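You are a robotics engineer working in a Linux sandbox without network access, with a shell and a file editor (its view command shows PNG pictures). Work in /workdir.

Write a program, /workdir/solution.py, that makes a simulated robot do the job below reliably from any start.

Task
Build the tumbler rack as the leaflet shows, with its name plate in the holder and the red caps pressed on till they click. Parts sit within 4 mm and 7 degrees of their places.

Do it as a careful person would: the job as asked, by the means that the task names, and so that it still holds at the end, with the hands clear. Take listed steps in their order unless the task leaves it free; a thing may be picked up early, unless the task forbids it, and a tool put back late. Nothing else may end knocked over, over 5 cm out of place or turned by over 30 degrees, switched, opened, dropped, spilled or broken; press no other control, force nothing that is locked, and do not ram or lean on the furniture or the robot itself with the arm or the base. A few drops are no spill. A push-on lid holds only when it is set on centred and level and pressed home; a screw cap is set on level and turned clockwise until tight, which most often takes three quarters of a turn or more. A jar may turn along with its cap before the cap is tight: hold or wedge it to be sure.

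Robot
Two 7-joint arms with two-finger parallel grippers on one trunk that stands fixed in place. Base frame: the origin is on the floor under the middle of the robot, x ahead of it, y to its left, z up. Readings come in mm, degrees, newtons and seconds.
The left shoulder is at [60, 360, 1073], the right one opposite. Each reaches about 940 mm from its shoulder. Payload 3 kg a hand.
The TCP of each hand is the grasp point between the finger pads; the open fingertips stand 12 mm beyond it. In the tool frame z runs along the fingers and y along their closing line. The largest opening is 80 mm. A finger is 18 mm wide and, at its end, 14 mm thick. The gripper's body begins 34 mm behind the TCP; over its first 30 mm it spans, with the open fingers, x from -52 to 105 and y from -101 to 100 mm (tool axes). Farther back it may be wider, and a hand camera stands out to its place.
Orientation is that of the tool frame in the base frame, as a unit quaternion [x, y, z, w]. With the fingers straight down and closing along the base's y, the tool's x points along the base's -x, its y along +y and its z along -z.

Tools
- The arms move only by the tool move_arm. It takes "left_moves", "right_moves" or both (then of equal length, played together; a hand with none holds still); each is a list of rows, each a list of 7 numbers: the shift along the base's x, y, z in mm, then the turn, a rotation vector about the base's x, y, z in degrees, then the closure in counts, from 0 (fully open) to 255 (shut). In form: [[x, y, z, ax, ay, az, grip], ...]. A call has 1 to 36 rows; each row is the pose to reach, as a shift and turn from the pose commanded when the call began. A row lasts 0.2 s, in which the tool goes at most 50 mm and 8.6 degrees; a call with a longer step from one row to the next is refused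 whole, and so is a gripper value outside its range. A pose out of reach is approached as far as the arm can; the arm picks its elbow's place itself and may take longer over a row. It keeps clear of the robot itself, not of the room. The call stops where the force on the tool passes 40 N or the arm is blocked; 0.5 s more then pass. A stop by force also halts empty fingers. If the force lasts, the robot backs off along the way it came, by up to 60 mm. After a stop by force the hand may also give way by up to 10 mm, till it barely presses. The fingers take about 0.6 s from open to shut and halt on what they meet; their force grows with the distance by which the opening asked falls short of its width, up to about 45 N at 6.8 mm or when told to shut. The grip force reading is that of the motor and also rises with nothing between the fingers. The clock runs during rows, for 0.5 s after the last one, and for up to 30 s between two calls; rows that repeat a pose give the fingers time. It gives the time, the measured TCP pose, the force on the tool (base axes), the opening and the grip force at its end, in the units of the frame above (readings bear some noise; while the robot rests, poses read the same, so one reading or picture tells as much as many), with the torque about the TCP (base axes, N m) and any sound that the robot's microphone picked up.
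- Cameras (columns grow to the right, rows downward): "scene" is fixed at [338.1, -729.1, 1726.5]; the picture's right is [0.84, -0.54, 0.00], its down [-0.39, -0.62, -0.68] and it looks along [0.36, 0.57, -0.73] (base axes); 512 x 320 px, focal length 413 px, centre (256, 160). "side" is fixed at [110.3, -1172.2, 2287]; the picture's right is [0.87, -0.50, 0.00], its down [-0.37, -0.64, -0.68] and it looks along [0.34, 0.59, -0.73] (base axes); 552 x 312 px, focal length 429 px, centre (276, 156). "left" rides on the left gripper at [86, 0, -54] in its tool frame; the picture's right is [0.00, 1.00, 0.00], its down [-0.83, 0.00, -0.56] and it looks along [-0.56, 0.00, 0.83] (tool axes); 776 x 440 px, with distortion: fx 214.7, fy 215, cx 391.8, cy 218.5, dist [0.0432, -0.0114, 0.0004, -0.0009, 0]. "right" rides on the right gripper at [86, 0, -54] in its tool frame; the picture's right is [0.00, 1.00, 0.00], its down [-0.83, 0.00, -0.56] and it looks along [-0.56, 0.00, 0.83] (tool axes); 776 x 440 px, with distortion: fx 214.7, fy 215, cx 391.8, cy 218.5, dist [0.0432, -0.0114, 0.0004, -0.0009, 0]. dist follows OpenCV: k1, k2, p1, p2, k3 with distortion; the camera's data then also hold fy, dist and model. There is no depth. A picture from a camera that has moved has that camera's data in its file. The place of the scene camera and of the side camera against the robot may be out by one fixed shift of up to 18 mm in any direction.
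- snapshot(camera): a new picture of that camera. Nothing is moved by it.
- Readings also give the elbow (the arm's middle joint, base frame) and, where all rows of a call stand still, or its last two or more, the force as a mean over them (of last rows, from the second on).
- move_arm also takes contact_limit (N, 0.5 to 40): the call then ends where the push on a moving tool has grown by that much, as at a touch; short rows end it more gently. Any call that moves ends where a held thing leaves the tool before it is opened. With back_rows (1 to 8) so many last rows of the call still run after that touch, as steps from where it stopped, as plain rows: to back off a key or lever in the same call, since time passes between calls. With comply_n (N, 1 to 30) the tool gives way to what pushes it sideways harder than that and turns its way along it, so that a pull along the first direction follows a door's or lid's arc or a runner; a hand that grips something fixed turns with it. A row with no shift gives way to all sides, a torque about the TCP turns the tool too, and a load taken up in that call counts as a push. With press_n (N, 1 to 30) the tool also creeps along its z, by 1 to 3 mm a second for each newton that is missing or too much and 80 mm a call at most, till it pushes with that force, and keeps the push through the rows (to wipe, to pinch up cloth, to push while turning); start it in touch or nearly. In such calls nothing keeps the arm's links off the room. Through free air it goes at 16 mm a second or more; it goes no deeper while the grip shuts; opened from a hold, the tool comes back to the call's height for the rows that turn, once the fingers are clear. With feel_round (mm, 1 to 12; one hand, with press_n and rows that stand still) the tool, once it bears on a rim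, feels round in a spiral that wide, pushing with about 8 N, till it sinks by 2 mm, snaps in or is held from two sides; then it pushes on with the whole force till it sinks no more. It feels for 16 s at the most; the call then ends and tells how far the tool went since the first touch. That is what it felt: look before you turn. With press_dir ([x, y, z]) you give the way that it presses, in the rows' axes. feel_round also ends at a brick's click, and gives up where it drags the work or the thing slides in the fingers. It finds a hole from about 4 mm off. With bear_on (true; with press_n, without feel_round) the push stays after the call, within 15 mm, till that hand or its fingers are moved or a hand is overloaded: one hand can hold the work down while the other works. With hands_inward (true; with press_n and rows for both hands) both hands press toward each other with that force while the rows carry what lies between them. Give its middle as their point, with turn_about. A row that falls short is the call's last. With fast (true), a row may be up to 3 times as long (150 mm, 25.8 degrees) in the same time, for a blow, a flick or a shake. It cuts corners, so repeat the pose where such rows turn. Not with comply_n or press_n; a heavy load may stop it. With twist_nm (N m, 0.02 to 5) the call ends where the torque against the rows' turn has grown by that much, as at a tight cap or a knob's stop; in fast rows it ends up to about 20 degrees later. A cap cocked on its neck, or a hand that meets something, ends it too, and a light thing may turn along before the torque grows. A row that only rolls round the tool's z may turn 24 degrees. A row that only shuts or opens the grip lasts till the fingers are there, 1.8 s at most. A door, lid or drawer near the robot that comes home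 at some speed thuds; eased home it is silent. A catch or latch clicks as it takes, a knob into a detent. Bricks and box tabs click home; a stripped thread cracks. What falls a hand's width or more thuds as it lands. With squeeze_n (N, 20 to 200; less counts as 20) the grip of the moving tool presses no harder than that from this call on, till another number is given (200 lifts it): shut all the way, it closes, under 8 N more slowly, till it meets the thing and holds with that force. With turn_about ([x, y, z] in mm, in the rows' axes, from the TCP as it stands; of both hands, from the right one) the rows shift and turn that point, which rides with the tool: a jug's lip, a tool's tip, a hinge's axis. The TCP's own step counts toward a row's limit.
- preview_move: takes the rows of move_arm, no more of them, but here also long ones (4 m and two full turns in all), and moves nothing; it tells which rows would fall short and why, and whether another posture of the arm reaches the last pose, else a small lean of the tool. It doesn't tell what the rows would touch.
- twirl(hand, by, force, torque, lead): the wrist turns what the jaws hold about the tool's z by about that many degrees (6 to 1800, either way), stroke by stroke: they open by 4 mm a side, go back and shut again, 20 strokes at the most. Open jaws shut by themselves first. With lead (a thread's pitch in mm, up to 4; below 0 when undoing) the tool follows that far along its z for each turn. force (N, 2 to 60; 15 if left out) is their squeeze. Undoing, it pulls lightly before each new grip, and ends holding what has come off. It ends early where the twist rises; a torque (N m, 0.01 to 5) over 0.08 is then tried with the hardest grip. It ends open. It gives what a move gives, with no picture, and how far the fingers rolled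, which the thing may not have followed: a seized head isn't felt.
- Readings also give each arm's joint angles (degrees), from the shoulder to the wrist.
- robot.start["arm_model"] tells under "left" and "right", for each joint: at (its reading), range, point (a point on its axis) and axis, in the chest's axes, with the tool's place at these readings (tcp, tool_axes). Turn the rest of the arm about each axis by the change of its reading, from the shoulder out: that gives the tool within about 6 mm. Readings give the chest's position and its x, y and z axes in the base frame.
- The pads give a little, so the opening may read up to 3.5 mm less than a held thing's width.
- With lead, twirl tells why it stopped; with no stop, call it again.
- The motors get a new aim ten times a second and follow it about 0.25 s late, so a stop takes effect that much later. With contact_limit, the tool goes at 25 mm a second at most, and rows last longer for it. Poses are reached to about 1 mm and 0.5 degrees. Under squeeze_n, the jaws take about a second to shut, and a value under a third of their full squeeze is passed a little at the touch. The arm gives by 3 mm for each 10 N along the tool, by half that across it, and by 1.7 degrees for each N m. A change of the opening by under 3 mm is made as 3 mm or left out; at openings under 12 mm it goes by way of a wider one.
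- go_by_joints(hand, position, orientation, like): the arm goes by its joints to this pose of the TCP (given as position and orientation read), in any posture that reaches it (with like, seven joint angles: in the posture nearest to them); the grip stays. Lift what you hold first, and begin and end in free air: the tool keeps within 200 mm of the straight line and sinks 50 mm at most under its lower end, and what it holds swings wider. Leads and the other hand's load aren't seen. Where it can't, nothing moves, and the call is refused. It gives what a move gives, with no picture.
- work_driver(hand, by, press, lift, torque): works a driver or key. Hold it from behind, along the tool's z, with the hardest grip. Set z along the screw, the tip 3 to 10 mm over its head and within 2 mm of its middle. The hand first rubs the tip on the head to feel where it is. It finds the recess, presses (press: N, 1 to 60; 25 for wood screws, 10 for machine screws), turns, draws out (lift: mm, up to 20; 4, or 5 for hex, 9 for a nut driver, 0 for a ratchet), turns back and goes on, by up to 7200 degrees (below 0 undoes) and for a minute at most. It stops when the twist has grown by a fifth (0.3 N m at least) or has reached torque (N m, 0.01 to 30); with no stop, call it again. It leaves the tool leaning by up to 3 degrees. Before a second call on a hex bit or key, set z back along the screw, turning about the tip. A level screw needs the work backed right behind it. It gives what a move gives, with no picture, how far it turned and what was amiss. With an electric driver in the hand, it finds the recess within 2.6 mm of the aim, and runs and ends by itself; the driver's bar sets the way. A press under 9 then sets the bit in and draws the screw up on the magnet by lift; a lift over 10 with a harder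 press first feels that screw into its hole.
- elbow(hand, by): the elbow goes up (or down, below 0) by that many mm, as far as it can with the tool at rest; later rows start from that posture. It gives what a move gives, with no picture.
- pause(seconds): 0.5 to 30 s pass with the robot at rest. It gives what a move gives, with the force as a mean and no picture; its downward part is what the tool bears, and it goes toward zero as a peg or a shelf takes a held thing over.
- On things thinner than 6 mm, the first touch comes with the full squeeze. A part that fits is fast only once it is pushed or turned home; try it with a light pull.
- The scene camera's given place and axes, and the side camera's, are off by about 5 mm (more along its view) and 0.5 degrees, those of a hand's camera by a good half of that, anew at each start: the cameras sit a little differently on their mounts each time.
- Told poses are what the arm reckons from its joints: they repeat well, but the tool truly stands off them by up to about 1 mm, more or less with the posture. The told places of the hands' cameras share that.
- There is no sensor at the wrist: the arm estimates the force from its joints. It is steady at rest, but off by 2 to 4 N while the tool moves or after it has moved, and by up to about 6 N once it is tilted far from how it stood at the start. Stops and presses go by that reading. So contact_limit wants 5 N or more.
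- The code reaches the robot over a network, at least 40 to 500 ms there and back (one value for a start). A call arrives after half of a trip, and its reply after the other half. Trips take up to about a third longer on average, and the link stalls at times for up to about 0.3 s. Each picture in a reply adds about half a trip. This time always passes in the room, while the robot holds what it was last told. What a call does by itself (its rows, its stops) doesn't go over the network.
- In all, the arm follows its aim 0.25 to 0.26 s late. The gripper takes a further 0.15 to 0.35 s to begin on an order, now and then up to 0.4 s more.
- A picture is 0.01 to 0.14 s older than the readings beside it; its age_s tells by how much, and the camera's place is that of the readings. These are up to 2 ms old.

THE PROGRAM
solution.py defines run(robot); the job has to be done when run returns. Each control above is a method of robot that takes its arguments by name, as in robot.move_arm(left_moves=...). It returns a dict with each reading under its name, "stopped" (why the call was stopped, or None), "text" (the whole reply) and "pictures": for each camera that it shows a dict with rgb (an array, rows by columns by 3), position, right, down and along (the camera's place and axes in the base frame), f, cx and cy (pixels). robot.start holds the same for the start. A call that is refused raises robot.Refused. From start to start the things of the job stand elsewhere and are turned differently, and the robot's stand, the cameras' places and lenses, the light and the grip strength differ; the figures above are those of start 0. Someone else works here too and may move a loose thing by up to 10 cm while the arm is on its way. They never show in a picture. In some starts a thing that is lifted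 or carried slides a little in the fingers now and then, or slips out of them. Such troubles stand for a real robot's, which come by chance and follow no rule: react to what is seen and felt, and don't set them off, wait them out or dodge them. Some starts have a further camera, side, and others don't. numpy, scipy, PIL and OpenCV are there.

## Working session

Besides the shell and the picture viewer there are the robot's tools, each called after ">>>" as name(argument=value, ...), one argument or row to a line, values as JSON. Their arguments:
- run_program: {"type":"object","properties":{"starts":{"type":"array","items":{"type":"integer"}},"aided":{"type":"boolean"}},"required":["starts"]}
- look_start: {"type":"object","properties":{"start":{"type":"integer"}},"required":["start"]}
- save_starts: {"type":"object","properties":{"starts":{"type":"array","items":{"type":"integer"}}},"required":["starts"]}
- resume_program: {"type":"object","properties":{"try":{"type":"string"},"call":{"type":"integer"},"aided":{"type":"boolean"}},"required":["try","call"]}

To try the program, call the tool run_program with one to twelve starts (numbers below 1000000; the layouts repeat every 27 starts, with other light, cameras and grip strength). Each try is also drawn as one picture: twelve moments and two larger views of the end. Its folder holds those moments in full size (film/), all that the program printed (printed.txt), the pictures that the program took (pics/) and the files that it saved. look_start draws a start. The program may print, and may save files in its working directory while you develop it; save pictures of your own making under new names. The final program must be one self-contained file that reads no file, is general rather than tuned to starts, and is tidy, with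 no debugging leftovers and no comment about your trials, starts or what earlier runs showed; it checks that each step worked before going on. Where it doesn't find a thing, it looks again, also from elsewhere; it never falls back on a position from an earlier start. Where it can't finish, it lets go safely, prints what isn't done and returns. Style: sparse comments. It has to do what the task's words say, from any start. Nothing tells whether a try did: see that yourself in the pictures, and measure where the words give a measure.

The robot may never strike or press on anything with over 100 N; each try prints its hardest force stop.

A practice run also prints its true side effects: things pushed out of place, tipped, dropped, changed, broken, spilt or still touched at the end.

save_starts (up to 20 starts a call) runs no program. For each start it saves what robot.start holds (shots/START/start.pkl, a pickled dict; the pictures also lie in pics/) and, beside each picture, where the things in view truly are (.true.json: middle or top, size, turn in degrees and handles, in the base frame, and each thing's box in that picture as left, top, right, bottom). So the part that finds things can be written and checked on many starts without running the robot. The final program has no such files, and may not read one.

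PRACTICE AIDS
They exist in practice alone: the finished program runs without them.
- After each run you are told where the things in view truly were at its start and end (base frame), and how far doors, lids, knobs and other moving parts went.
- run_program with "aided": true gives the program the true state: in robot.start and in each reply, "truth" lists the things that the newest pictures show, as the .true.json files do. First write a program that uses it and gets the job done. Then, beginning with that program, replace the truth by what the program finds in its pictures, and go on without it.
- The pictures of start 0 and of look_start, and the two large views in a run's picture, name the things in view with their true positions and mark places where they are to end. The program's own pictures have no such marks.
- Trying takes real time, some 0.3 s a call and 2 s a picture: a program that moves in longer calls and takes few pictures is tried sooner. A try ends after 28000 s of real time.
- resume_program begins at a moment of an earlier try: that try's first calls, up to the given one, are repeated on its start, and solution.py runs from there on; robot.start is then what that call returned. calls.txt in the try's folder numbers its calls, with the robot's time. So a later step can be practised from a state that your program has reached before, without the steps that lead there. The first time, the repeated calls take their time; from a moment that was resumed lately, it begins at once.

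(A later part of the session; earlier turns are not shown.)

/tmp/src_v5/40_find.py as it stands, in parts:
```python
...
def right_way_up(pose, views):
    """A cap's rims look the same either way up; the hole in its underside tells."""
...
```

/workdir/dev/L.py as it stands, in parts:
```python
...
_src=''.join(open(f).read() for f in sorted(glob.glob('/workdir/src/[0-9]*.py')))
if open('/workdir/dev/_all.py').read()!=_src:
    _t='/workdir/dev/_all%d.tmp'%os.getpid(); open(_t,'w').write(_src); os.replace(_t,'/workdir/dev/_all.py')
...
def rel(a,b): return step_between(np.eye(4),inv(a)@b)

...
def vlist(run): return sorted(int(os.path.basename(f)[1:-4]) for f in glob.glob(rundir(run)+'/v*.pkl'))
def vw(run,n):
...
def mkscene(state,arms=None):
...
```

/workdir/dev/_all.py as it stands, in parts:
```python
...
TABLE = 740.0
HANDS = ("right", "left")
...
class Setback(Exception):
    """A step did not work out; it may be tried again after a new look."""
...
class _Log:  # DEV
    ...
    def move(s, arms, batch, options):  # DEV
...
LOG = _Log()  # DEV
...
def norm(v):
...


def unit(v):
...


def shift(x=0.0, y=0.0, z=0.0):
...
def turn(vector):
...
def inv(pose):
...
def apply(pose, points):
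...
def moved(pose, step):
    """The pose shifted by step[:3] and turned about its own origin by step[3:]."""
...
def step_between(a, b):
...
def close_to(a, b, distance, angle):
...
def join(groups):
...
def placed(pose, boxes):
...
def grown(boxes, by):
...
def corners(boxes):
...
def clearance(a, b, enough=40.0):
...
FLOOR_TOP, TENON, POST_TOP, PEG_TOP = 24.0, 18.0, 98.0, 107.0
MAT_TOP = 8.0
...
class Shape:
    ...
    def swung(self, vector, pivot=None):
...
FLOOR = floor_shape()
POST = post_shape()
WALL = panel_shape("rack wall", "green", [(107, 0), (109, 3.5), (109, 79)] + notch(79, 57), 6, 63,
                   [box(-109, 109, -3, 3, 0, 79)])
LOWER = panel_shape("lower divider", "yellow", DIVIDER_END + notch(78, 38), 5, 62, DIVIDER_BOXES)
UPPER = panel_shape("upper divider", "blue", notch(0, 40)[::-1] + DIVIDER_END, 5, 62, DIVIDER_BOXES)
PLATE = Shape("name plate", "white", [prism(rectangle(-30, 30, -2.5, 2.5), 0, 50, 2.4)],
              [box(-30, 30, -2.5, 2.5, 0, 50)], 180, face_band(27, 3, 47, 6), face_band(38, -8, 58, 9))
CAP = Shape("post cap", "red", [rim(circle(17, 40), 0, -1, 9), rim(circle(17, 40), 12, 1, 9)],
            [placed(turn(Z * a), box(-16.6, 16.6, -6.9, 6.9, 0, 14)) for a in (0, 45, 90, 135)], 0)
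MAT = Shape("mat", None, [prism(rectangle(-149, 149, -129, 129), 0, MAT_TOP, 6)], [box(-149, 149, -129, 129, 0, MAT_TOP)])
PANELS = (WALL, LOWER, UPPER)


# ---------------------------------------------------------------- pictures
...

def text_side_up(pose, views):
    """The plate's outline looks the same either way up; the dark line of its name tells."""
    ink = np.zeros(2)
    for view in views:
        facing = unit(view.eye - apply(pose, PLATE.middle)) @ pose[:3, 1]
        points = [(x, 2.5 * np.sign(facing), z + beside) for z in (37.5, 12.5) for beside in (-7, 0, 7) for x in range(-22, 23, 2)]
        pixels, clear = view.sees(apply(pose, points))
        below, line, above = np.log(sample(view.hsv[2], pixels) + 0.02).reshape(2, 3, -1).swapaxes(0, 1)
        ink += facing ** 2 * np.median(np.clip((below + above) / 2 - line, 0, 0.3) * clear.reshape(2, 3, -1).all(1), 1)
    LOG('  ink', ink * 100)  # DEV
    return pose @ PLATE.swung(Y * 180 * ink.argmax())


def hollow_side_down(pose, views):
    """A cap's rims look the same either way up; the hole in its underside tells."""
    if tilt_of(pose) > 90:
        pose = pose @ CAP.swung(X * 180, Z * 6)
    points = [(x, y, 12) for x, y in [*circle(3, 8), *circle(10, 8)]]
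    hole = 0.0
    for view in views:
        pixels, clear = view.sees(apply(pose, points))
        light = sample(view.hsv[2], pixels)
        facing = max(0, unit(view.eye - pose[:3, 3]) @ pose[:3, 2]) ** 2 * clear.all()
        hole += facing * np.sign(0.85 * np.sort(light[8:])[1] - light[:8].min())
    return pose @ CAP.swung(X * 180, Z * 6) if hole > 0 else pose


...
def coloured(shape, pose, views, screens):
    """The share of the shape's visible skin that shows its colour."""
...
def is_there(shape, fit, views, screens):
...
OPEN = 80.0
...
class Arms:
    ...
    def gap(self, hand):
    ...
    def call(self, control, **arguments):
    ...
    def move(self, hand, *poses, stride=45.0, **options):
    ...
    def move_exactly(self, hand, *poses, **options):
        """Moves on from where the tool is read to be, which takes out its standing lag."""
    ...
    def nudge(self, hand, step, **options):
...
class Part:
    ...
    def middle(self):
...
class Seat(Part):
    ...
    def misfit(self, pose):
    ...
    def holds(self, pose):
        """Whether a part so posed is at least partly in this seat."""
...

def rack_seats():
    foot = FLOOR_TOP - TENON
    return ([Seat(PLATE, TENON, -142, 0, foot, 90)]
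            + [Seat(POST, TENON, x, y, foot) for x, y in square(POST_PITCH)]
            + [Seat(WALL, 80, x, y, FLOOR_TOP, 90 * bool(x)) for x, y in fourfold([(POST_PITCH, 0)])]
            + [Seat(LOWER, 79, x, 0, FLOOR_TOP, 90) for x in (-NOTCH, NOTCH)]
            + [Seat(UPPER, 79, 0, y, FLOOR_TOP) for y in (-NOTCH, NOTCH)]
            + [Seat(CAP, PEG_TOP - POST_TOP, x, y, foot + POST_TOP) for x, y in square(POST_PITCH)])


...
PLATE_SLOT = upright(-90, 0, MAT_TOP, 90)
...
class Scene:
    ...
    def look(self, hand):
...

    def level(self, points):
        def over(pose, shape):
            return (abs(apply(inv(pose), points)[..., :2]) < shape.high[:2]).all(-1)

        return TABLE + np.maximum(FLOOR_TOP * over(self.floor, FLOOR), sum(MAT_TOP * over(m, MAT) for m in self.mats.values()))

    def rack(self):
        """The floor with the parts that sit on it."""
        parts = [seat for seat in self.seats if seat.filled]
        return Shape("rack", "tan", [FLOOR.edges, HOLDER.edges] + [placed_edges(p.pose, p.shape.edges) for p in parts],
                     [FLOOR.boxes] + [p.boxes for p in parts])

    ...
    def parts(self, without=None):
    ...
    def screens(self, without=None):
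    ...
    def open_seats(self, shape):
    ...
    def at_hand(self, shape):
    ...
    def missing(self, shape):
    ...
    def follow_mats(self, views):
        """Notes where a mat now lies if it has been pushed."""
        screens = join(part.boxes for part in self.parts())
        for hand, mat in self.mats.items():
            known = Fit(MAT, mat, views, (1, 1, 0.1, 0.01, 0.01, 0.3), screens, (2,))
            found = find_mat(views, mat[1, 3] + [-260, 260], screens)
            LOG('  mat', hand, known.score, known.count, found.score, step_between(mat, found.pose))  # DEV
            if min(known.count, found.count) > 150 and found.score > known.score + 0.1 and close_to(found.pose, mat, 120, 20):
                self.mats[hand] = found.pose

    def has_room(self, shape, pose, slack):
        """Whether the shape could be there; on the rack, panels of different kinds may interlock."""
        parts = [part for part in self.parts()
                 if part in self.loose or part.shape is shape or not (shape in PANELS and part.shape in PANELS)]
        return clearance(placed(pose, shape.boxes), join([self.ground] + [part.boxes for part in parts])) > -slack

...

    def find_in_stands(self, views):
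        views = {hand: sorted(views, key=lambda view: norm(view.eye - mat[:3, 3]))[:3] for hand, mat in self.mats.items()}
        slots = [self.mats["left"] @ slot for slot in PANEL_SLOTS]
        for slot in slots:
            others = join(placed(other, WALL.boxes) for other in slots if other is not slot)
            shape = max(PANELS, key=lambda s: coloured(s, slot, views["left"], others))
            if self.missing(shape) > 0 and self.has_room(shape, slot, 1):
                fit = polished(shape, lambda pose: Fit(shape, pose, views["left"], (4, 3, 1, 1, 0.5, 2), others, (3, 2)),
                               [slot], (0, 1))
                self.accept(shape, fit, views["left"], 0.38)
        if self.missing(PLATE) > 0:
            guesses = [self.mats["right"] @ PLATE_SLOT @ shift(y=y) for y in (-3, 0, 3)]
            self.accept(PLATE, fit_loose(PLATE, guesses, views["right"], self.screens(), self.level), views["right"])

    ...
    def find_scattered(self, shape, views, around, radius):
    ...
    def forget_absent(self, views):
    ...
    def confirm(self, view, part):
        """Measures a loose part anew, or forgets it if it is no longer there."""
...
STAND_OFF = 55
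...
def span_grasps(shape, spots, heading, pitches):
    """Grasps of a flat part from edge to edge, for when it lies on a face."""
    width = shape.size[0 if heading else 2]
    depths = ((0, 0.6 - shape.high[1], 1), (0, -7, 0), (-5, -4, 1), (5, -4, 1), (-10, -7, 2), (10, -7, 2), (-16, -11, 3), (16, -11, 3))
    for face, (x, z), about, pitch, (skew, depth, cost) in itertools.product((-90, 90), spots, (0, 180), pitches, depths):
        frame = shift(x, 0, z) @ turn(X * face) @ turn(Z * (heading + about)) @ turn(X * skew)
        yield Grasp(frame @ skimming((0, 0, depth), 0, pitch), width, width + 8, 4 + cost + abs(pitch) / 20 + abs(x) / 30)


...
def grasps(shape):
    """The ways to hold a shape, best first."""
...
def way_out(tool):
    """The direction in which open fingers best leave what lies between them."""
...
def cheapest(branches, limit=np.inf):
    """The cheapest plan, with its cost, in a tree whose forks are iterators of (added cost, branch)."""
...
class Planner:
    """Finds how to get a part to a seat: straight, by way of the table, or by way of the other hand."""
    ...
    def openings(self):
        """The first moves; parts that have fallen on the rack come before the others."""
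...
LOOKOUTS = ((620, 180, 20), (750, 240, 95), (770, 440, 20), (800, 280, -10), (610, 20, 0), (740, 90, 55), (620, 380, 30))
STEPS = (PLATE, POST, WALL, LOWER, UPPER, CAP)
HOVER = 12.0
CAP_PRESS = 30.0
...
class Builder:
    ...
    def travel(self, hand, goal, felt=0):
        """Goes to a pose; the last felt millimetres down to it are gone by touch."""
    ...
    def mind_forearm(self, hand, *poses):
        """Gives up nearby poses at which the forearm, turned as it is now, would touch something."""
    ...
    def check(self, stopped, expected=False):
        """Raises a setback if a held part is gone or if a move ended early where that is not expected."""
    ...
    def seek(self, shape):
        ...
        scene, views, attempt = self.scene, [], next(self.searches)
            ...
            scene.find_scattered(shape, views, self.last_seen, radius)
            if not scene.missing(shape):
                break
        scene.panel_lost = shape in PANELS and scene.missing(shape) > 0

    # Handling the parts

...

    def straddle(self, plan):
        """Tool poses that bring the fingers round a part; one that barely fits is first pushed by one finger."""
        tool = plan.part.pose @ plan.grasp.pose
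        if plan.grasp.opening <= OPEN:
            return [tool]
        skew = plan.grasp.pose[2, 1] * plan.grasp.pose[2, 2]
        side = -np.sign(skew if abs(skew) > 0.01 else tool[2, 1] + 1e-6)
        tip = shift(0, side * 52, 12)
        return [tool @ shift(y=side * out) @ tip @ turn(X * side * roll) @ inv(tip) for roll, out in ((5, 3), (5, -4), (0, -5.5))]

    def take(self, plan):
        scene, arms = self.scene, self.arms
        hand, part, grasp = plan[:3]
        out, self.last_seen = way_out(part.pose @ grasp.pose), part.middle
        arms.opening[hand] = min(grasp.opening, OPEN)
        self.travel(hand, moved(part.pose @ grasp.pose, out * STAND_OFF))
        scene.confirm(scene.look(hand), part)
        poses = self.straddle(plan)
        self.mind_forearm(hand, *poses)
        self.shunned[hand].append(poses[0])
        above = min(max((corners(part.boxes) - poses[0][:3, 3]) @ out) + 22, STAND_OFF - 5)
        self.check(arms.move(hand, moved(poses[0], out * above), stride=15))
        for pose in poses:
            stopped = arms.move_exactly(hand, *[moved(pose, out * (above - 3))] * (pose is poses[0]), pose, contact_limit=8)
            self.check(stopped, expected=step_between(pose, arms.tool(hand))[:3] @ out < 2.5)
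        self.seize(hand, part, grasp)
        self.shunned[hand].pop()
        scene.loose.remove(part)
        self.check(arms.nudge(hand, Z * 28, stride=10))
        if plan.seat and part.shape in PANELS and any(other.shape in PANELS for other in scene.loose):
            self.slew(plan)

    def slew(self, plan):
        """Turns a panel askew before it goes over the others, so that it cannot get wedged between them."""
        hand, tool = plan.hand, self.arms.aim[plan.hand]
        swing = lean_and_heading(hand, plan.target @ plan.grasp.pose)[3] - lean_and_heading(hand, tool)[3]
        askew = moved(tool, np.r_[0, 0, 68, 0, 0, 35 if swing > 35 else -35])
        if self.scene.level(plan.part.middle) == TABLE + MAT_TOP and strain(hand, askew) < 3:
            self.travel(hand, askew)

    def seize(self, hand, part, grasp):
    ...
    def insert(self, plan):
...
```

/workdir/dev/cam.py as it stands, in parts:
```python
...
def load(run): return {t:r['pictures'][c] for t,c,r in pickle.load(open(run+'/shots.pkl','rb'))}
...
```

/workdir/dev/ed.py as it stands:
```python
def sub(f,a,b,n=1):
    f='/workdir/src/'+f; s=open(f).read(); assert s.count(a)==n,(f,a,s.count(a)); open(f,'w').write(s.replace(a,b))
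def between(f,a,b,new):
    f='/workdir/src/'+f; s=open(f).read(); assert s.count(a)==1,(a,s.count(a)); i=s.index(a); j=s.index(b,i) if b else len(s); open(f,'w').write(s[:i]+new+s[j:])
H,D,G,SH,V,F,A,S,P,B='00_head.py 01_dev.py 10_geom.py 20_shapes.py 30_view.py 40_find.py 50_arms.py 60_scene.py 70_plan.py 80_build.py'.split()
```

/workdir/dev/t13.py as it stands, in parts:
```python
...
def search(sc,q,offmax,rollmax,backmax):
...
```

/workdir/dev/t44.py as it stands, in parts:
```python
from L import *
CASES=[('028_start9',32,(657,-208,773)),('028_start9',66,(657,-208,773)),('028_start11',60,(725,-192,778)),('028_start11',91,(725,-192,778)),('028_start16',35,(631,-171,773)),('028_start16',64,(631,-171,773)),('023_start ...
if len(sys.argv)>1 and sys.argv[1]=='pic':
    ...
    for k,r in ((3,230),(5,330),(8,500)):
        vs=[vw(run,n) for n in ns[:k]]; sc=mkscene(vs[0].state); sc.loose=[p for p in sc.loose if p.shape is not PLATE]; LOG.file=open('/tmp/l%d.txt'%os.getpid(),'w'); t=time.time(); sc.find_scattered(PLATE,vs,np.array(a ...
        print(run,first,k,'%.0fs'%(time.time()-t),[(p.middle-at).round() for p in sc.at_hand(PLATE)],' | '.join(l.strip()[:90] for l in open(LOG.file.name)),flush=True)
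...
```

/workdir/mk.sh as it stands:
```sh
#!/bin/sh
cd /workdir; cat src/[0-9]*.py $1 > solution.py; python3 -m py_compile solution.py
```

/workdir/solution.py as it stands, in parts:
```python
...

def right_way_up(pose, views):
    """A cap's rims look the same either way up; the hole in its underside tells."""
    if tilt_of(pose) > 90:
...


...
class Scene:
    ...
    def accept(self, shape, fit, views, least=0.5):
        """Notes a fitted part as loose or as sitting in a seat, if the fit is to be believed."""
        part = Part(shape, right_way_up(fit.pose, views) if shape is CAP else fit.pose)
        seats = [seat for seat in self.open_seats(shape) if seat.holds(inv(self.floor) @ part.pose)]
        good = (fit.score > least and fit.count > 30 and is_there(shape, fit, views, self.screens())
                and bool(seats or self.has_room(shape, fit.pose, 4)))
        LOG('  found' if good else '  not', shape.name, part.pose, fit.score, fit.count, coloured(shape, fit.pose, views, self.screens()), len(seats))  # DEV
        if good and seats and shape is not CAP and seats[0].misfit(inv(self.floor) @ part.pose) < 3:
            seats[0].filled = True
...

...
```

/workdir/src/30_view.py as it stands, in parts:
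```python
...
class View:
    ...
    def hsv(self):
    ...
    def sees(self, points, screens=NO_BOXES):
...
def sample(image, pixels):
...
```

View /workdir/v/a.png

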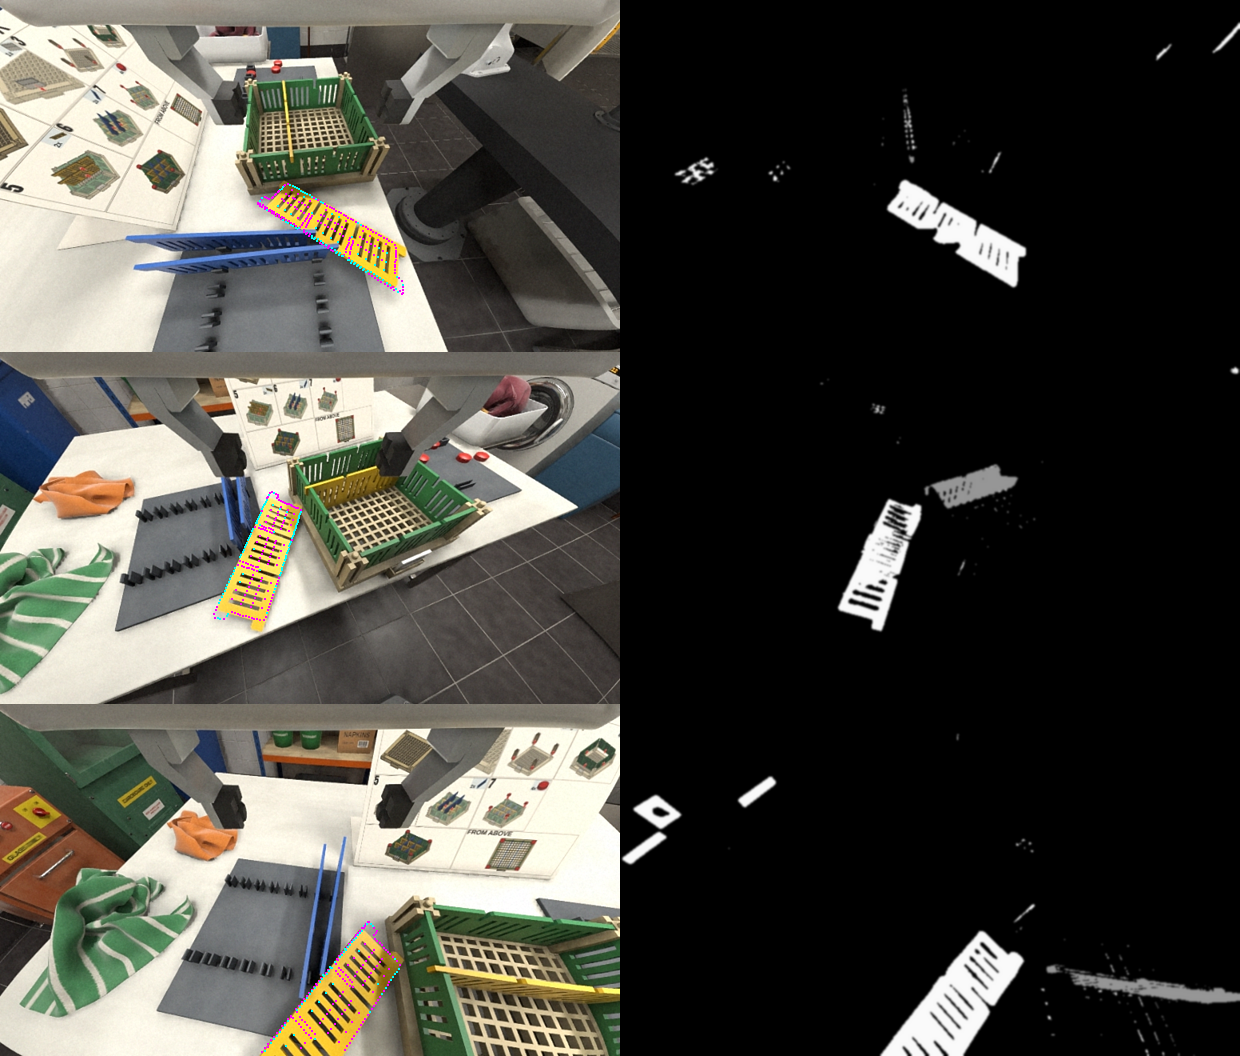

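```bash
cd /workdir/dev; cat > /tmp/e2.py <<'E'
import sys; sys.path.insert(0,'/workdir/dev')
from ed import *
sub(SH,'PANELS = (WALL, LOWER, UPPER)\n','PANELS = (WALL, LOWER, UPPER)\nSTEPS = (PLATE, POST, *PANELS, CAP)\n')
sub(B,'STEPS = (PLATE, POST, WALL, LOWER, UPPER, CAP)\n','')
between(S,'    def has_room(','    def find_in_stands','''    def clashes(self, shape, pose, slack):
        """The known parts that the shape would run into; on the rack, panels of different kinds may interlock."""
        return [part for part in self.parts() if clearance(placed(pose, shape.boxes), part.boxes) < -slack
                and (part in self.loose or part.shape is shape or not (shape in PANELS and part.shape in PANELS))]

    def has_room(self, shape, pose, slack):
        """Whether the shape could be there, given that loose parts of other shapes may have been pushed aside."""
        return (clearance(placed(pose, shape.boxes), self.ground) > -slack
                and all(part in self.loose and part.shape is not shape for part in self.clashes(shape, pose, slack)))

    def accept(self, shape, fit, views, least=0.5):
        """Notes a fitted part as loose or as sitting in a seat, if the fit is to be believed."""
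        orient = {CAP: hollow_side_down, PLATE: text_side_up}.get(shape)
        part = Part(shape, orient(fit.pose, views) if orient else fit.pose)
        seats = [seat for seat in self.open_seats(shape) if seat.holds(inv(self.floor) @ part.pose)]
        clashes = self.clashes(shape, fit.pose, 4)
        plain = fit.score + coloured(shape, fit.pose, views, self.screens()) > 1.55 and fit.count > 120
        room = self.has_room(shape, fit.pose, 8) if plain else self.has_room(shape, fit.pose, 4) and not clashes
        good = (fit.score > (0.68 if shape is PLATE else least) and fit.count > 30
                and is_there(shape, fit, views, self.screens()) and bool(seats or room))
        LOG('  found' if good else '  not', shape.name, part.pose, fit.score, fit.count, coloured(shape, fit.pose, views, self.screens()), len(seats), [p.shape.name for p in clashes])  # DEV
        if good and seats and shape is not CAP and seats[0].misfit(inv(self.floor) @ part.pose) < 3:
            seats[0].filled = True
        elif good:
            later = STEPS[STEPS.index(shape) + 1:]
            self.loose = [other for other in self.loose if other not in clashes or other.shape not in later] + [part]
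        return good

''')
sub(S,'if self.missing(shape) > 0 and self.has_room(shape, slot, 1):','if self.missing(shape) > 0 and not self.clashes(shape, slot, 1):')
sub(S,'''        """Notes where a mat now lies if it has been pushed."""''','''        """Notes where a mat and the parts on it now lie if it has been pushed."""''')
sub(S,'''close_to(found.pose, mat, 120, 20):
                self.mats[hand] = found.pose
''','''close_to(found.pose, mat, 120, 20):
                self.mats[hand] = found.pose
                for part in self.loose:
                    if lies_over(part.middle, mat, MAT):
                        part.pose = found.pose @ inv(mat) @ part.pose
''')
between(S,'    def level(self','    def rack(self)','''    def level(self, points):
        on_mat = sum(lies_over(points, mat, MAT) for mat in self.mats.values())
        return TABLE + np.maximum(FLOOR_TOP * lies_over(points, self.floor, FLOOR), MAT_TOP * on_mat)

''')
sub(S,'''def rack_seats():''','''def lies_over(points, pose, shape):
    return (abs(apply(inv(pose), points)[..., :2]) < shape.high[:2]).all(-1)


def rack_seats():''')
sub(B,'''            if not scene.missing(shape):
                break
        scene.panel_lost''','''            if not scene.missing(shape):
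                break
        for later in STEPS[STEPS.index(shape) + 1:]:
            scene.find_scattered(later, views, self.last_seen, radius)
        scene.panel_lost''')
between(B,'    def straddle(','    def slew(','''    def straddle(self, plan):
        """Tool poses that bring the fingers round a part; one that barely fits is first pushed by one finger."""
        tool, grasp = plan.part.pose @ plan.grasp.pose, plan.grasp.pose
        if plan.grasp.opening <= OPEN:
            return [tool]
        skew = grasp[2, 1] * grasp[2, 2]
        side = -np.sign(skew if abs(skew) > 0.01 else tool[2, 1] + 1e-6)
        second_tip = apply(grasp, [(x, -side * OPEN / 2, 12) for x in (-9, 9)])[:, 1] * np.sign(grasp[1, 2])
        roll = np.degrees((second_tip.max() + plan.part.shape.high[1] + 5) / 92)
        tip = shift(0, side * 52, 12)
        return [tool @ shift(y=side * out) @ tip @ turn(X * side * by) @ inv(tip) for by, out in ((roll, 3), (roll, -3.5), (0, -4.5))]

    def take(self, plan):
        scene, arms = self.scene, self.arms
        hand, part, grasp = plan[:3]
        out, self.last_seen = way_out(part.pose @ grasp.pose), part.middle
        arms.opening[hand] = min(grasp.opening, OPEN)
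        self.travel(hand, moved(part.pose @ grasp.pose, out * STAND_OFF))
        scene.confirm(scene.look(hand), part)
        poses = self.straddle(plan)
        self.mind_forearm(hand, *poses)
        self.shunned[hand].append(poses[-1])
        scene.loose.remove(part)
        above = min(max((corners(part.boxes) - poses[0][:3, 3]) @ out) + 22, STAND_OFF - 5)
        self.check(arms.move(hand, moved(poses[0], out * above), stride=15))
        for pose in poses:
            if pose is poses[0]:
                arms.move_exactly(hand, moved(pose, out * (above - 3)), pose, contact_limit=8)
            else:
                arms.move_exactly(hand, pose, stride=3, contact_limit=8)
            if step_between(pose, arms.tool(hand))[:3] @ out > 2.5:
                raise Setback(f"the fingers did not get round the {part.shape.name}")
        self.seize(hand, part, grasp)
        self.shunned[hand].pop()
        self.check(arms.nudge(hand, Z * 28, stride=10))
        if plan.seat and part.shape in PANELS and any(other.shape in PANELS for other in scene.loose):
            self.slew(plan)

''')
sub(P,'''    depths = ((0, 0.6 - shape.high[1], 1), (0, -7, 0), (-5, -4, 1), (5, -4, 1), (-10, -7, 2), (10, -7, 2), (-16, -11, 3), (16, -11, 3))
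''','''    depths = [(0, 0.6 - shape.high[1], 2), (0, -7, 1), (0, -13, 0)]  # skew, depth of the fingertips, cost
    depths += [(skew * side, depth, cost) for side in (-1, 1)
               for skew, depth, cost in ((5, -4, 3), (10, -7, 3), (10, -14, 1), (16, -11, 4), (16, -18, 2))]
''')
sub(P,'4 + cost + abs(pitch) / 20 + abs(x) / 30','3 + cost + abs(pitch) / 20 + abs(x) / 18')
E
python3 /tmp/e2.py; cat > t45.py <<'E'
from L import *
CASES=[('028_start2',WALL,322,(600,20)),('028_start4',POST,189,(720,-104)),('028_start8',WALL,238,(660,150)),('028_start14',LOWER,261,(690,240)),
('025',UPPER,128,(709,-36)),('025',LOWER,50,(722,115)),('025',LOWER,76,(755,174)),('024',WALL,13,(769,64)),('024',WALL,74,(729,220)),('028_start16',PLATE,64,(631,-171))]
for run,sh,first,at in [CASES[int(c)] for c in sys.argv[1:]]:
    ns=[n for n in vlist(run) if n>=first]; sc=mkscene(vw(run,ns[0]).state)
    for k,r in ((3,230),(5,330),(8,500)):
        vs=[vw(run,n) for n in ns[:k]]; LOG.file=open('/tmp/l%d.txt'%os.getpid(),'w'); t=time.time()
        sc.follow_mats(vs); sc.forget_absent(vs); sc.find_in_stands(vs); sc.find_scattered(sh,vs,np.array(at),r)
        if not sc.missing(sh):
            for later in STEPS[STEPS.index(sh)+1:]: sc.find_scattered(later,vs,np.array(at),r)
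        print(run,first,k,'%.0fs'%(time.time()-t),[sc.missing(s) for s in STEPS],' | '.join(l.strip()[:120] for l in open(LOG.file.name) if 'found' in l or 'forget' in l),flush=True)
        if not sc.missing(sh): break
    t=time.time(); cost,p=cheapest(Planner(sc,sh,{h:[] for h in HANDS}).openings())
    print('    plan %.1f'%cost,p and (p.hand,p.part.middle.round(),'seat' if p.seat else 'HAND' if p.next_grasp else 'spot' if p.grasp.width else 'shove',p.grasp.pose[:3,3],p.grasp.width),'%.0fs'%(time.time()-t),flush=True)
E
python3 -c "from L import *; print([len(grasps(s)) for s in STEPS])"; (python3 t45.py 0 1 2 3 9 > o1.txt 2>&1 &  python3 t45.py 4 5 6 7 8 > o2.txt 2>&1; wait); cat o1.txt o2.txt
cd ..; grep -h "contact_limit': 8} *$" runs/02[0-8]*/log.txt | python3 -c "
import sys,re,numpy as np
E=np.array([[float(x) for x in re.search(r'err \[(.*?)\]',l).group(1).split()] for l in sys.stdin]); print(len(E),np.sort(E[:,2])[-12:])"
```

```text
[1944, 2408, 2246, 2144, 2144, 2640]
028_start2 322 3 9s [0, 0, 0, 0, 0, 3] found lower divider [782.82 327.26 747.4 ] yaw -5.5 tilt 0.0 0.76 350 0.89 0 [] | found rack wall [592.73  29.51 809.23] yaw -88.1 tilt 26.1 0.80 771 0.95 0 []
    plan 0.6 ('right', array([587.,  13., 845.]), 'seat', array([ 0.,  0., 69.]), np.float64(6.0)) 0s
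028_start4 189 3 7s [0, 0, 0, 0, 0, 1] found corner post [ 708.66 -104.8   761.83] yaw -83.2 tilt 89.9 0.75 343 0.95 0 ['post cap']
    plan 0.0 ('right', array([762., -98., 762.]), 'shove', array([  0.03, -26.3 ,  53.53]), 0) 5s
028_start8 238 3 12s [0, 0, 0, 0, 0, 0] found rack wall [673.03 175.76 760.38] yaw -41.6 tilt 83.7 0.78 594 0.97 0 ['upper divider'] | found upper divider [770.36 191.7  747.87] yaw -0.9 tilt 0.2 0.69 614 1.00 0 []
    plan 0.0 ('left', array([647., 147., 765.]), 'shove', array([56.21, 15.15, 41.18]), 0) 5s
028_start14 261 3 17s [0, 0, 0, 0, 0, 0] found lower divider [687.34 263.03 781.08] yaw -34.5 tilt 109.5 0.86 674 0.94 0 ['upper divider', 'upper divider'] | found upper divider [827.61 246.52 747.92] yaw 176.4 tilt 0.2 0.77 589 0.96 0 [] | found upper divider [800.31 276.29 747.69] yaw -179.8 tilt 0.3 0.80 560 0.99 0 []
    plan 22.5 ('left', array([668., 232., 768.]), 'HAND', array([-58.  ,  10.45,  39.  ]), np.float64(78.0)) 1s
028_start16 64 3 8s [0, 0, 0, 0, 0, 0] found name plate [551.2  -58.39 816.02] yaw 87.0 tilt 167.3 0.74 261 0.50 0 []
    plan 218.4 ('right', array([555., -62., 792.]), 'HAND', array([ 0.  ,  1.69, 11.  ]), np.float64(60.0)) 1s
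025 128 3 9s [0, 0, 0, 0, 0, 0] found upper divider [715.26  21.88 826.25] yaw 163.3 tilt 18.4 0.86 766 1.00 0 []
    plan 1.3 ('right', array([703.,  25., 863.]), 'seat', array([ 0.,  0., 68.]), np.float64(5.0)) 0s
025 50 3 9s [0, 0, 0, 1, 0, 0] 
025 50 5 11s [0, 0, 0, 0, 0, 0] found lower divider [754.56 174.69 837.45] yaw 121.5 tilt 85.4 0.82 1327 0.91 0 []
    plan 20.7 ('left', array([721., 155., 841.]), 'HAND', array([-58.  ,   0.65,  39.  ]), np.float64(78.0)) 2s
025 76 3 10s [0, 0, 0, 0, 0, 0] found lower divider [789.66 193.4  834.62] yaw 110.6 tilt 86.6 0.79 778 0.93 0 []
    plan 22.2 ('left', array([753., 180., 837.]), 'HAND', array([  0.  , -10.45,  39.  ]), np.float64(78.0)) 3s
024 13 3 9s [0, 0, 0, 0, 0, 0] found rack wall [726.07  96.27 767.56] yaw 113.7 tilt 89.9 0.79 698 0.97 0 []
    plan 0.0 ('left', array([762., 112., 768.]), 'shove', array([ 0.  , 15.3 , 39.53]), 0) 6s
024 74 3 10s [0, 0, 0, 0, 0, 0] found rack wall [752.83 280.65 749.34] yaw -2.9 tilt 8.5 0.65 512 0.68 0 []
    plan 0.0 ('left', array([762., 112., 768.]), 'shove', array([  0.  , -15.3 ,  39.53]), 0) 5s
430 [0.9 0.9 0.9 0.9 0.9 1.  1.  1.  1.  1.1 1.1 4.4]
```

```bash
cd /workdir/dev; cat > /tmp/e3.py <<'E'
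import sys; sys.path.insert(0,'/workdir/dev')
from ed import *
between(F,'def text_side_up(','def hollow_side_down','''def lettering(pose, views, screens):
    """How plainly the plate's name shows as a dark line; below zero if it shows as on a plate upside down."""
    ink = np.zeros(2)
    for view in views:
        facing = unit(view.eye - apply(pose, PLATE.middle)) @ pose[:3, 1]
        points = [(x, 2.5 * np.sign(facing), z + beside) for z in (37.5, 12.5) for beside in (-7, 0, 7) for x in range(-22, 23, 2)]
        pixels, clear = view.sees(apply(pose, points), grown(screens, 1))
        below, line, above = np.log(sample(view.hsv[2], pixels) + 0.02).reshape(2, 3, -1).swapaxes(0, 1)
        ink += facing ** 2 * np.median(np.clip((below + above) / 2 - line, 0, 0.3) * clear.reshape(2, 3, -1).all(1), 1)
    LOG('  ink', ink * 100)  # DEV
    return (ink[0] - ink[1]) * (ink.max() > 5 * ink.min())


''')
sub(F,'def hollow_side_down','def right_way_up')
sub(S,'''        orient = {CAP: hollow_side_down, PLATE: text_side_up}.get(shape)
        part = Part(shape, orient(fit.pose, views) if orient else fit.pose)
''','''        part = Part(shape, right_way_up(fit.pose, views) if shape is CAP else fit.pose)
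        if shape is PLATE and not self.is_in_stand(part):
            name = lettering(part.pose, views, self.screens())
            part.pose = part.pose @ PLATE.swung(Y * 180 * (name < 0))
            least = 0.68 if abs(name) > 0.015 else np.inf
''')
sub(S,'''        good = (fit.score > (0.68 if shape is PLATE else least) and fit.count > 30
                and is_there(shape, fit, views, self.screens()) and bool(seats or room))
''','''        good = fit.score > least and fit.count > 30 and is_there(shape, fit, views, self.screens()) and bool(seats or room)
''')
sub(S,'if shape is PLATE and not self.is_in_stand(part):','if shape is PLATE and not close_to(part.pose, self.mats["right"] @ PLATE_SLOT, 6, 5):')
E
python3 /tmp/e3.py; cat > t46.py <<'E'
from L import *
runs=[os.path.basename(d) for d in sorted(glob.glob('/workdir/runs/02[1-8]*'))][int(sys.argv[1])::2]
for run in runs:
    ms=sorted(glob.glob('/workdir/runs/%s/m*.pkl'%run))
    if not ms or vlist(run)[0]!=2: continue
    sc=mkscene(pickle.load(open(ms[0],'rb'))); vs=[vw(run,n) for n in vlist(run)[:8]]
    for v in vs: v.camera=v.tool@sc.mounts[v.hand]
    p=sc.at_hand(PLATE)[0]; sc.loose=[]; near=sorted(vs,key=lambda v:norm(v.eye-sc.mats['right'][:3,3]))[:3]
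    LOG.file=open('/dev/null','w'); print(run,rel(sc.mats['right']@PLATE_SLOT,p.pose).round(1),'%.3f'%lettering(p.pose,near,sc.screens()))
E
python3 -c "import L"; (python3 t46.py 0 > o1.txt 2>&1 &  python3 t46.py 1 > o2.txt 2>&1; wait); cat o1.txt o2.txt;  (python3 t44.py 0 1 2 3 5 > o1.txt 2>&1 &  (python3 t44.py 4 6 7 8; python3 t45.py 9) > o2.txt 2>&1; wait); cat o1.txt o2.txt
```

```text
021_start32 [-0.4 -0.2 -0.1  0.1  0.   0. ] 0.008
022_start32 [-0.3 -0.3  0.1  0.  -0.   0. ] 0.011
023_start39 [ 0.2 -0.2  0.1  0.1  0.   0.1] 0.057
023_start53 [-0.4 -0.4  0.6  0.   0.1 -0. ] 0.011
026_start0 [-0.4 -0.4  0.6 -0.1  0.1 -0. ] 0.011
026_start3 [-0.4 -0.4  0.2  0.   0.1  0. ] 0.008
027_start55 [-0.4 -0.5  0.5 -0.1  0.   0. ] 0.010
027_start64 [-0.2 -0.2  0.5  0.1  0.2  0. ] 0.017
027_start73 [-0.3 -0.3 -0.4  0.1  0.  -0.1] 0.065
027_start77 [-0.4 -0.6  0.3 -0.  -0.  -0.1] 0.001
028_start11 [-0.8 -0.4  0.8  0.1  0.2  0.1] 0.015
028_start16 [-0.4 -0.2  0.2  0.   0.1  0.1] 0.010
028_start2 [-0.9 -0.6  0.1  0.   0.   0. ] 0.006
028_start8 [-0.4 -0.7  0.2  0.1  0.1 -0. ] 0.008
021_start48 [-0.1 -0.3  0.2 -0.  -0.  -0. ] 0.008
022_start48 [-0.1 -0.7  0.   0.1 -0.  -0. ] 0.010
023_start52 [-0.4 -0.2  0.1  0.1  0.1 -0. ] 0.012
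023_start59 [-0.2 -0.3  0.4  0.1  0.   0. ] 0.009
026_start13 [-0.7 -0.3  1.   0.   0.2  0.1] 0.014
026_start7 [-0.4 -0.4  0.1 -0.   0.   0. ] 0.012
027_start60 [-0.6 -0.3  0.7  0.2  0.1  0.1] 0.018
027_start66 [-0.4 -0.3  0.3  0.1 -0.   0.1] 0.060
027_start74 [ 0.4 -0.5 -0.5 -0.1 -0.1  0.1] 0.056
027_start86 [-0.8 -0.3  0.3  0.1 -0.   0. ] 0.014
028_start14 [-0.7 -0.6  0.8 -0.1  0.1 -0.1] 0.011
028_start18 [ 0.3 -0.5  0.7 -0.  -0.   0.1] 0.016
028_start4 [-0.2 -0.1  0.3  0.2  0.  -0.1] 0.084
028_start9 [-0.5 -0.5  0.4  0.   0.2  0.1] 0.008
028_start9 32 3 4s [array([ 1.,  0., -0.])] ink [5.05 0.25] | found name plate [ 657.72 -207.83  747.85] yaw 88.5 tilt 0.1 0.91 293 0.50 0 []
028_start9 66 3 3s [array([1., 0., 0.])] ink [0.1 6.6] | found name plate [ 657.59 -207.64  748.18] yaw 88.8 tilt 0.1 0.83 423 0.50 0 []
028_start11 60 3 5s [array([-1.,  1.,  0.])] ink [0.05 9.21] | found name plate [ 714.2  -214.13  778.25] yaw -62.7 tilt 90.0 0.84 330 0.50 0 []
028_start11 91 3 5s [array([-1.,  1.,  1.])] ink [0.21 9.08] | found name plate [ 714.01 -214.17  778.84] yaw -18.8 tilt 90.0 0.82 334 0.50 0 []
028_start16 64 3 8s [] ink [23.21  7.41] | not name plate [ 628.2  -172.45  801.85] yaw -82.9 tilt 158.0 0.63 423 0.50 0 [] | ink [0. 0.] | not name plate [551.2  -58.39 816.02] yaw 87.0 tilt 167.3 0.74 261 0.50 0 [] | ink [0.   0.01] | not name plate [553.83 -58.58 805.86] yaw -94.2 tilt 166.3 0.72 254 0.50 0 []
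028_start16 64 5 5s [array([-0.,  0., -0.])] ink [ 0.   13.04] | found name plate [ 630.52 -170.78  747.93] yaw 87.7 tilt 0.0 0.87 616 0.50 0 []
028_start16 35 3 5s [array([-0., -0., -0.])] ink [9.05 0.03] | found name plate [ 630.56 -171.01  747.8 ] yaw -92.3 tilt 0.1 0.87 401 0.50 0 []
023_start39 41 3 4s [array([49.,  2.,  0.])] ink [ 0.02 69.24] | found name plate [ 636.2  -134.19  751.08] yaw 93.7 tilt 90.0 0.82 372 0.50 0 []
023_start39 71 3 5s [array([0., 0., 0.])] ink [ 0.05 67.71] | found name plate [ 630.41 -128.92  751.27] yaw 80.8 tilt 90.0 0.84 372 0.50 0 []
023_start39 336 3 6s [array([-0.,  0., -0.])] ink [ 0.03 63.05] | found name plate [ 727.97 -207.69  750.88] yaw 94.6 tilt 89.8 0.80 366 0.50 0 []
028_start16 64 3 10s [1, 0, 0, 0, 0, 0] 
028_start16 64 5 8s [0, 0, 0, 0, 0, 0] found name plate [ 630.52 -170.78  747.93] yaw 87.7 tilt 0.0 0.87 616 0.50 0 []
    plan 200.8 ('right', array([ 631., -171.,  773.]), 'seat', array([ 0.,  0., 42.]), 5) 0s
```

```bash
cd /workdir; cat > dev/drops.py <<'E'


_cfg = __import__('json').load(open('/workdir/cfg.json'))
_seize, _play, _persist, _release = Builder.seize, Arms.play, Builder.persist, Builder.release
_st = dict(done=set(), rng=None, due=None)
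def _seizing(self, hand, part, grasp):
    _seize(self, hand, part, grasp)
    rng = _st['rng'] = _st['rng'] or np.random.default_rng(int(self.arms.reading['time_s'] * 100 + self.scene.floor[0, 3] * 1000) + _cfg.get('seed', 0))
    key = (part.shape.name, len(self.scene.open_seats(part.shape)))
    if key not in _st['done'] and time.time() - LOG.t0 < _cfg.get('until', 1e9):
        _st['done'].add(key)
        if rng.random() < _cfg['drop'].get(key[0], 0):
            _st['due'] = (self, hand, key, self.arms.reading['time_s'] + rng.uniform(2, _cfg.get('late', 7)))
def _playing(self, poses, **options):
    due = _st['due']
    if due and due[1] not in due[0].held: due = _st['due'] = None
    if due and not options:
        builder, hand, key, when = due
        k = max(0, int((when - self.reading['time_s'] - 0.8) / 0.2))
        if k < max(map(len, poses.values())):
            _st['due'] = None
            rows = poses[hand][:k + 2] if hand in poses and k else [self.aim[hand]] * 2
            if len(rows) == 2: k = 0
            shut = self.rows(hand, rows); self.opening[hand] = min(80, self.gap(hand) + 8)
            self.call('move_arm', **{hand + '_moves': (shut[:k] + self.rows(hand, rows)[k:])[:36]}); self.aim[hand] = self.tool(hand)
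            LOG('DROP', key, k, self.tool(hand) @ builder.held[hand].pose)
            builder.check('left the tool')
    return _play(self, poses, **options)
Builder.seize, Arms.play = _seizing, _playing
PATIENCE = 3
def _short(self, action, rounds): _persist(self, action, min(rounds, 24))
Builder.persist = _short
E
echo '{"drop":{"name plate":0.6,"corner post":0.25,"rack wall":0.3,"lower divider":0.45,"upper divider":0.55,"post cap":0.35},"seed":2,"late":7.5}' > cfg.json; ./mk.sh dev/drops.py; cp -r src /tmp/src_v6
```

```text
(no output)
```

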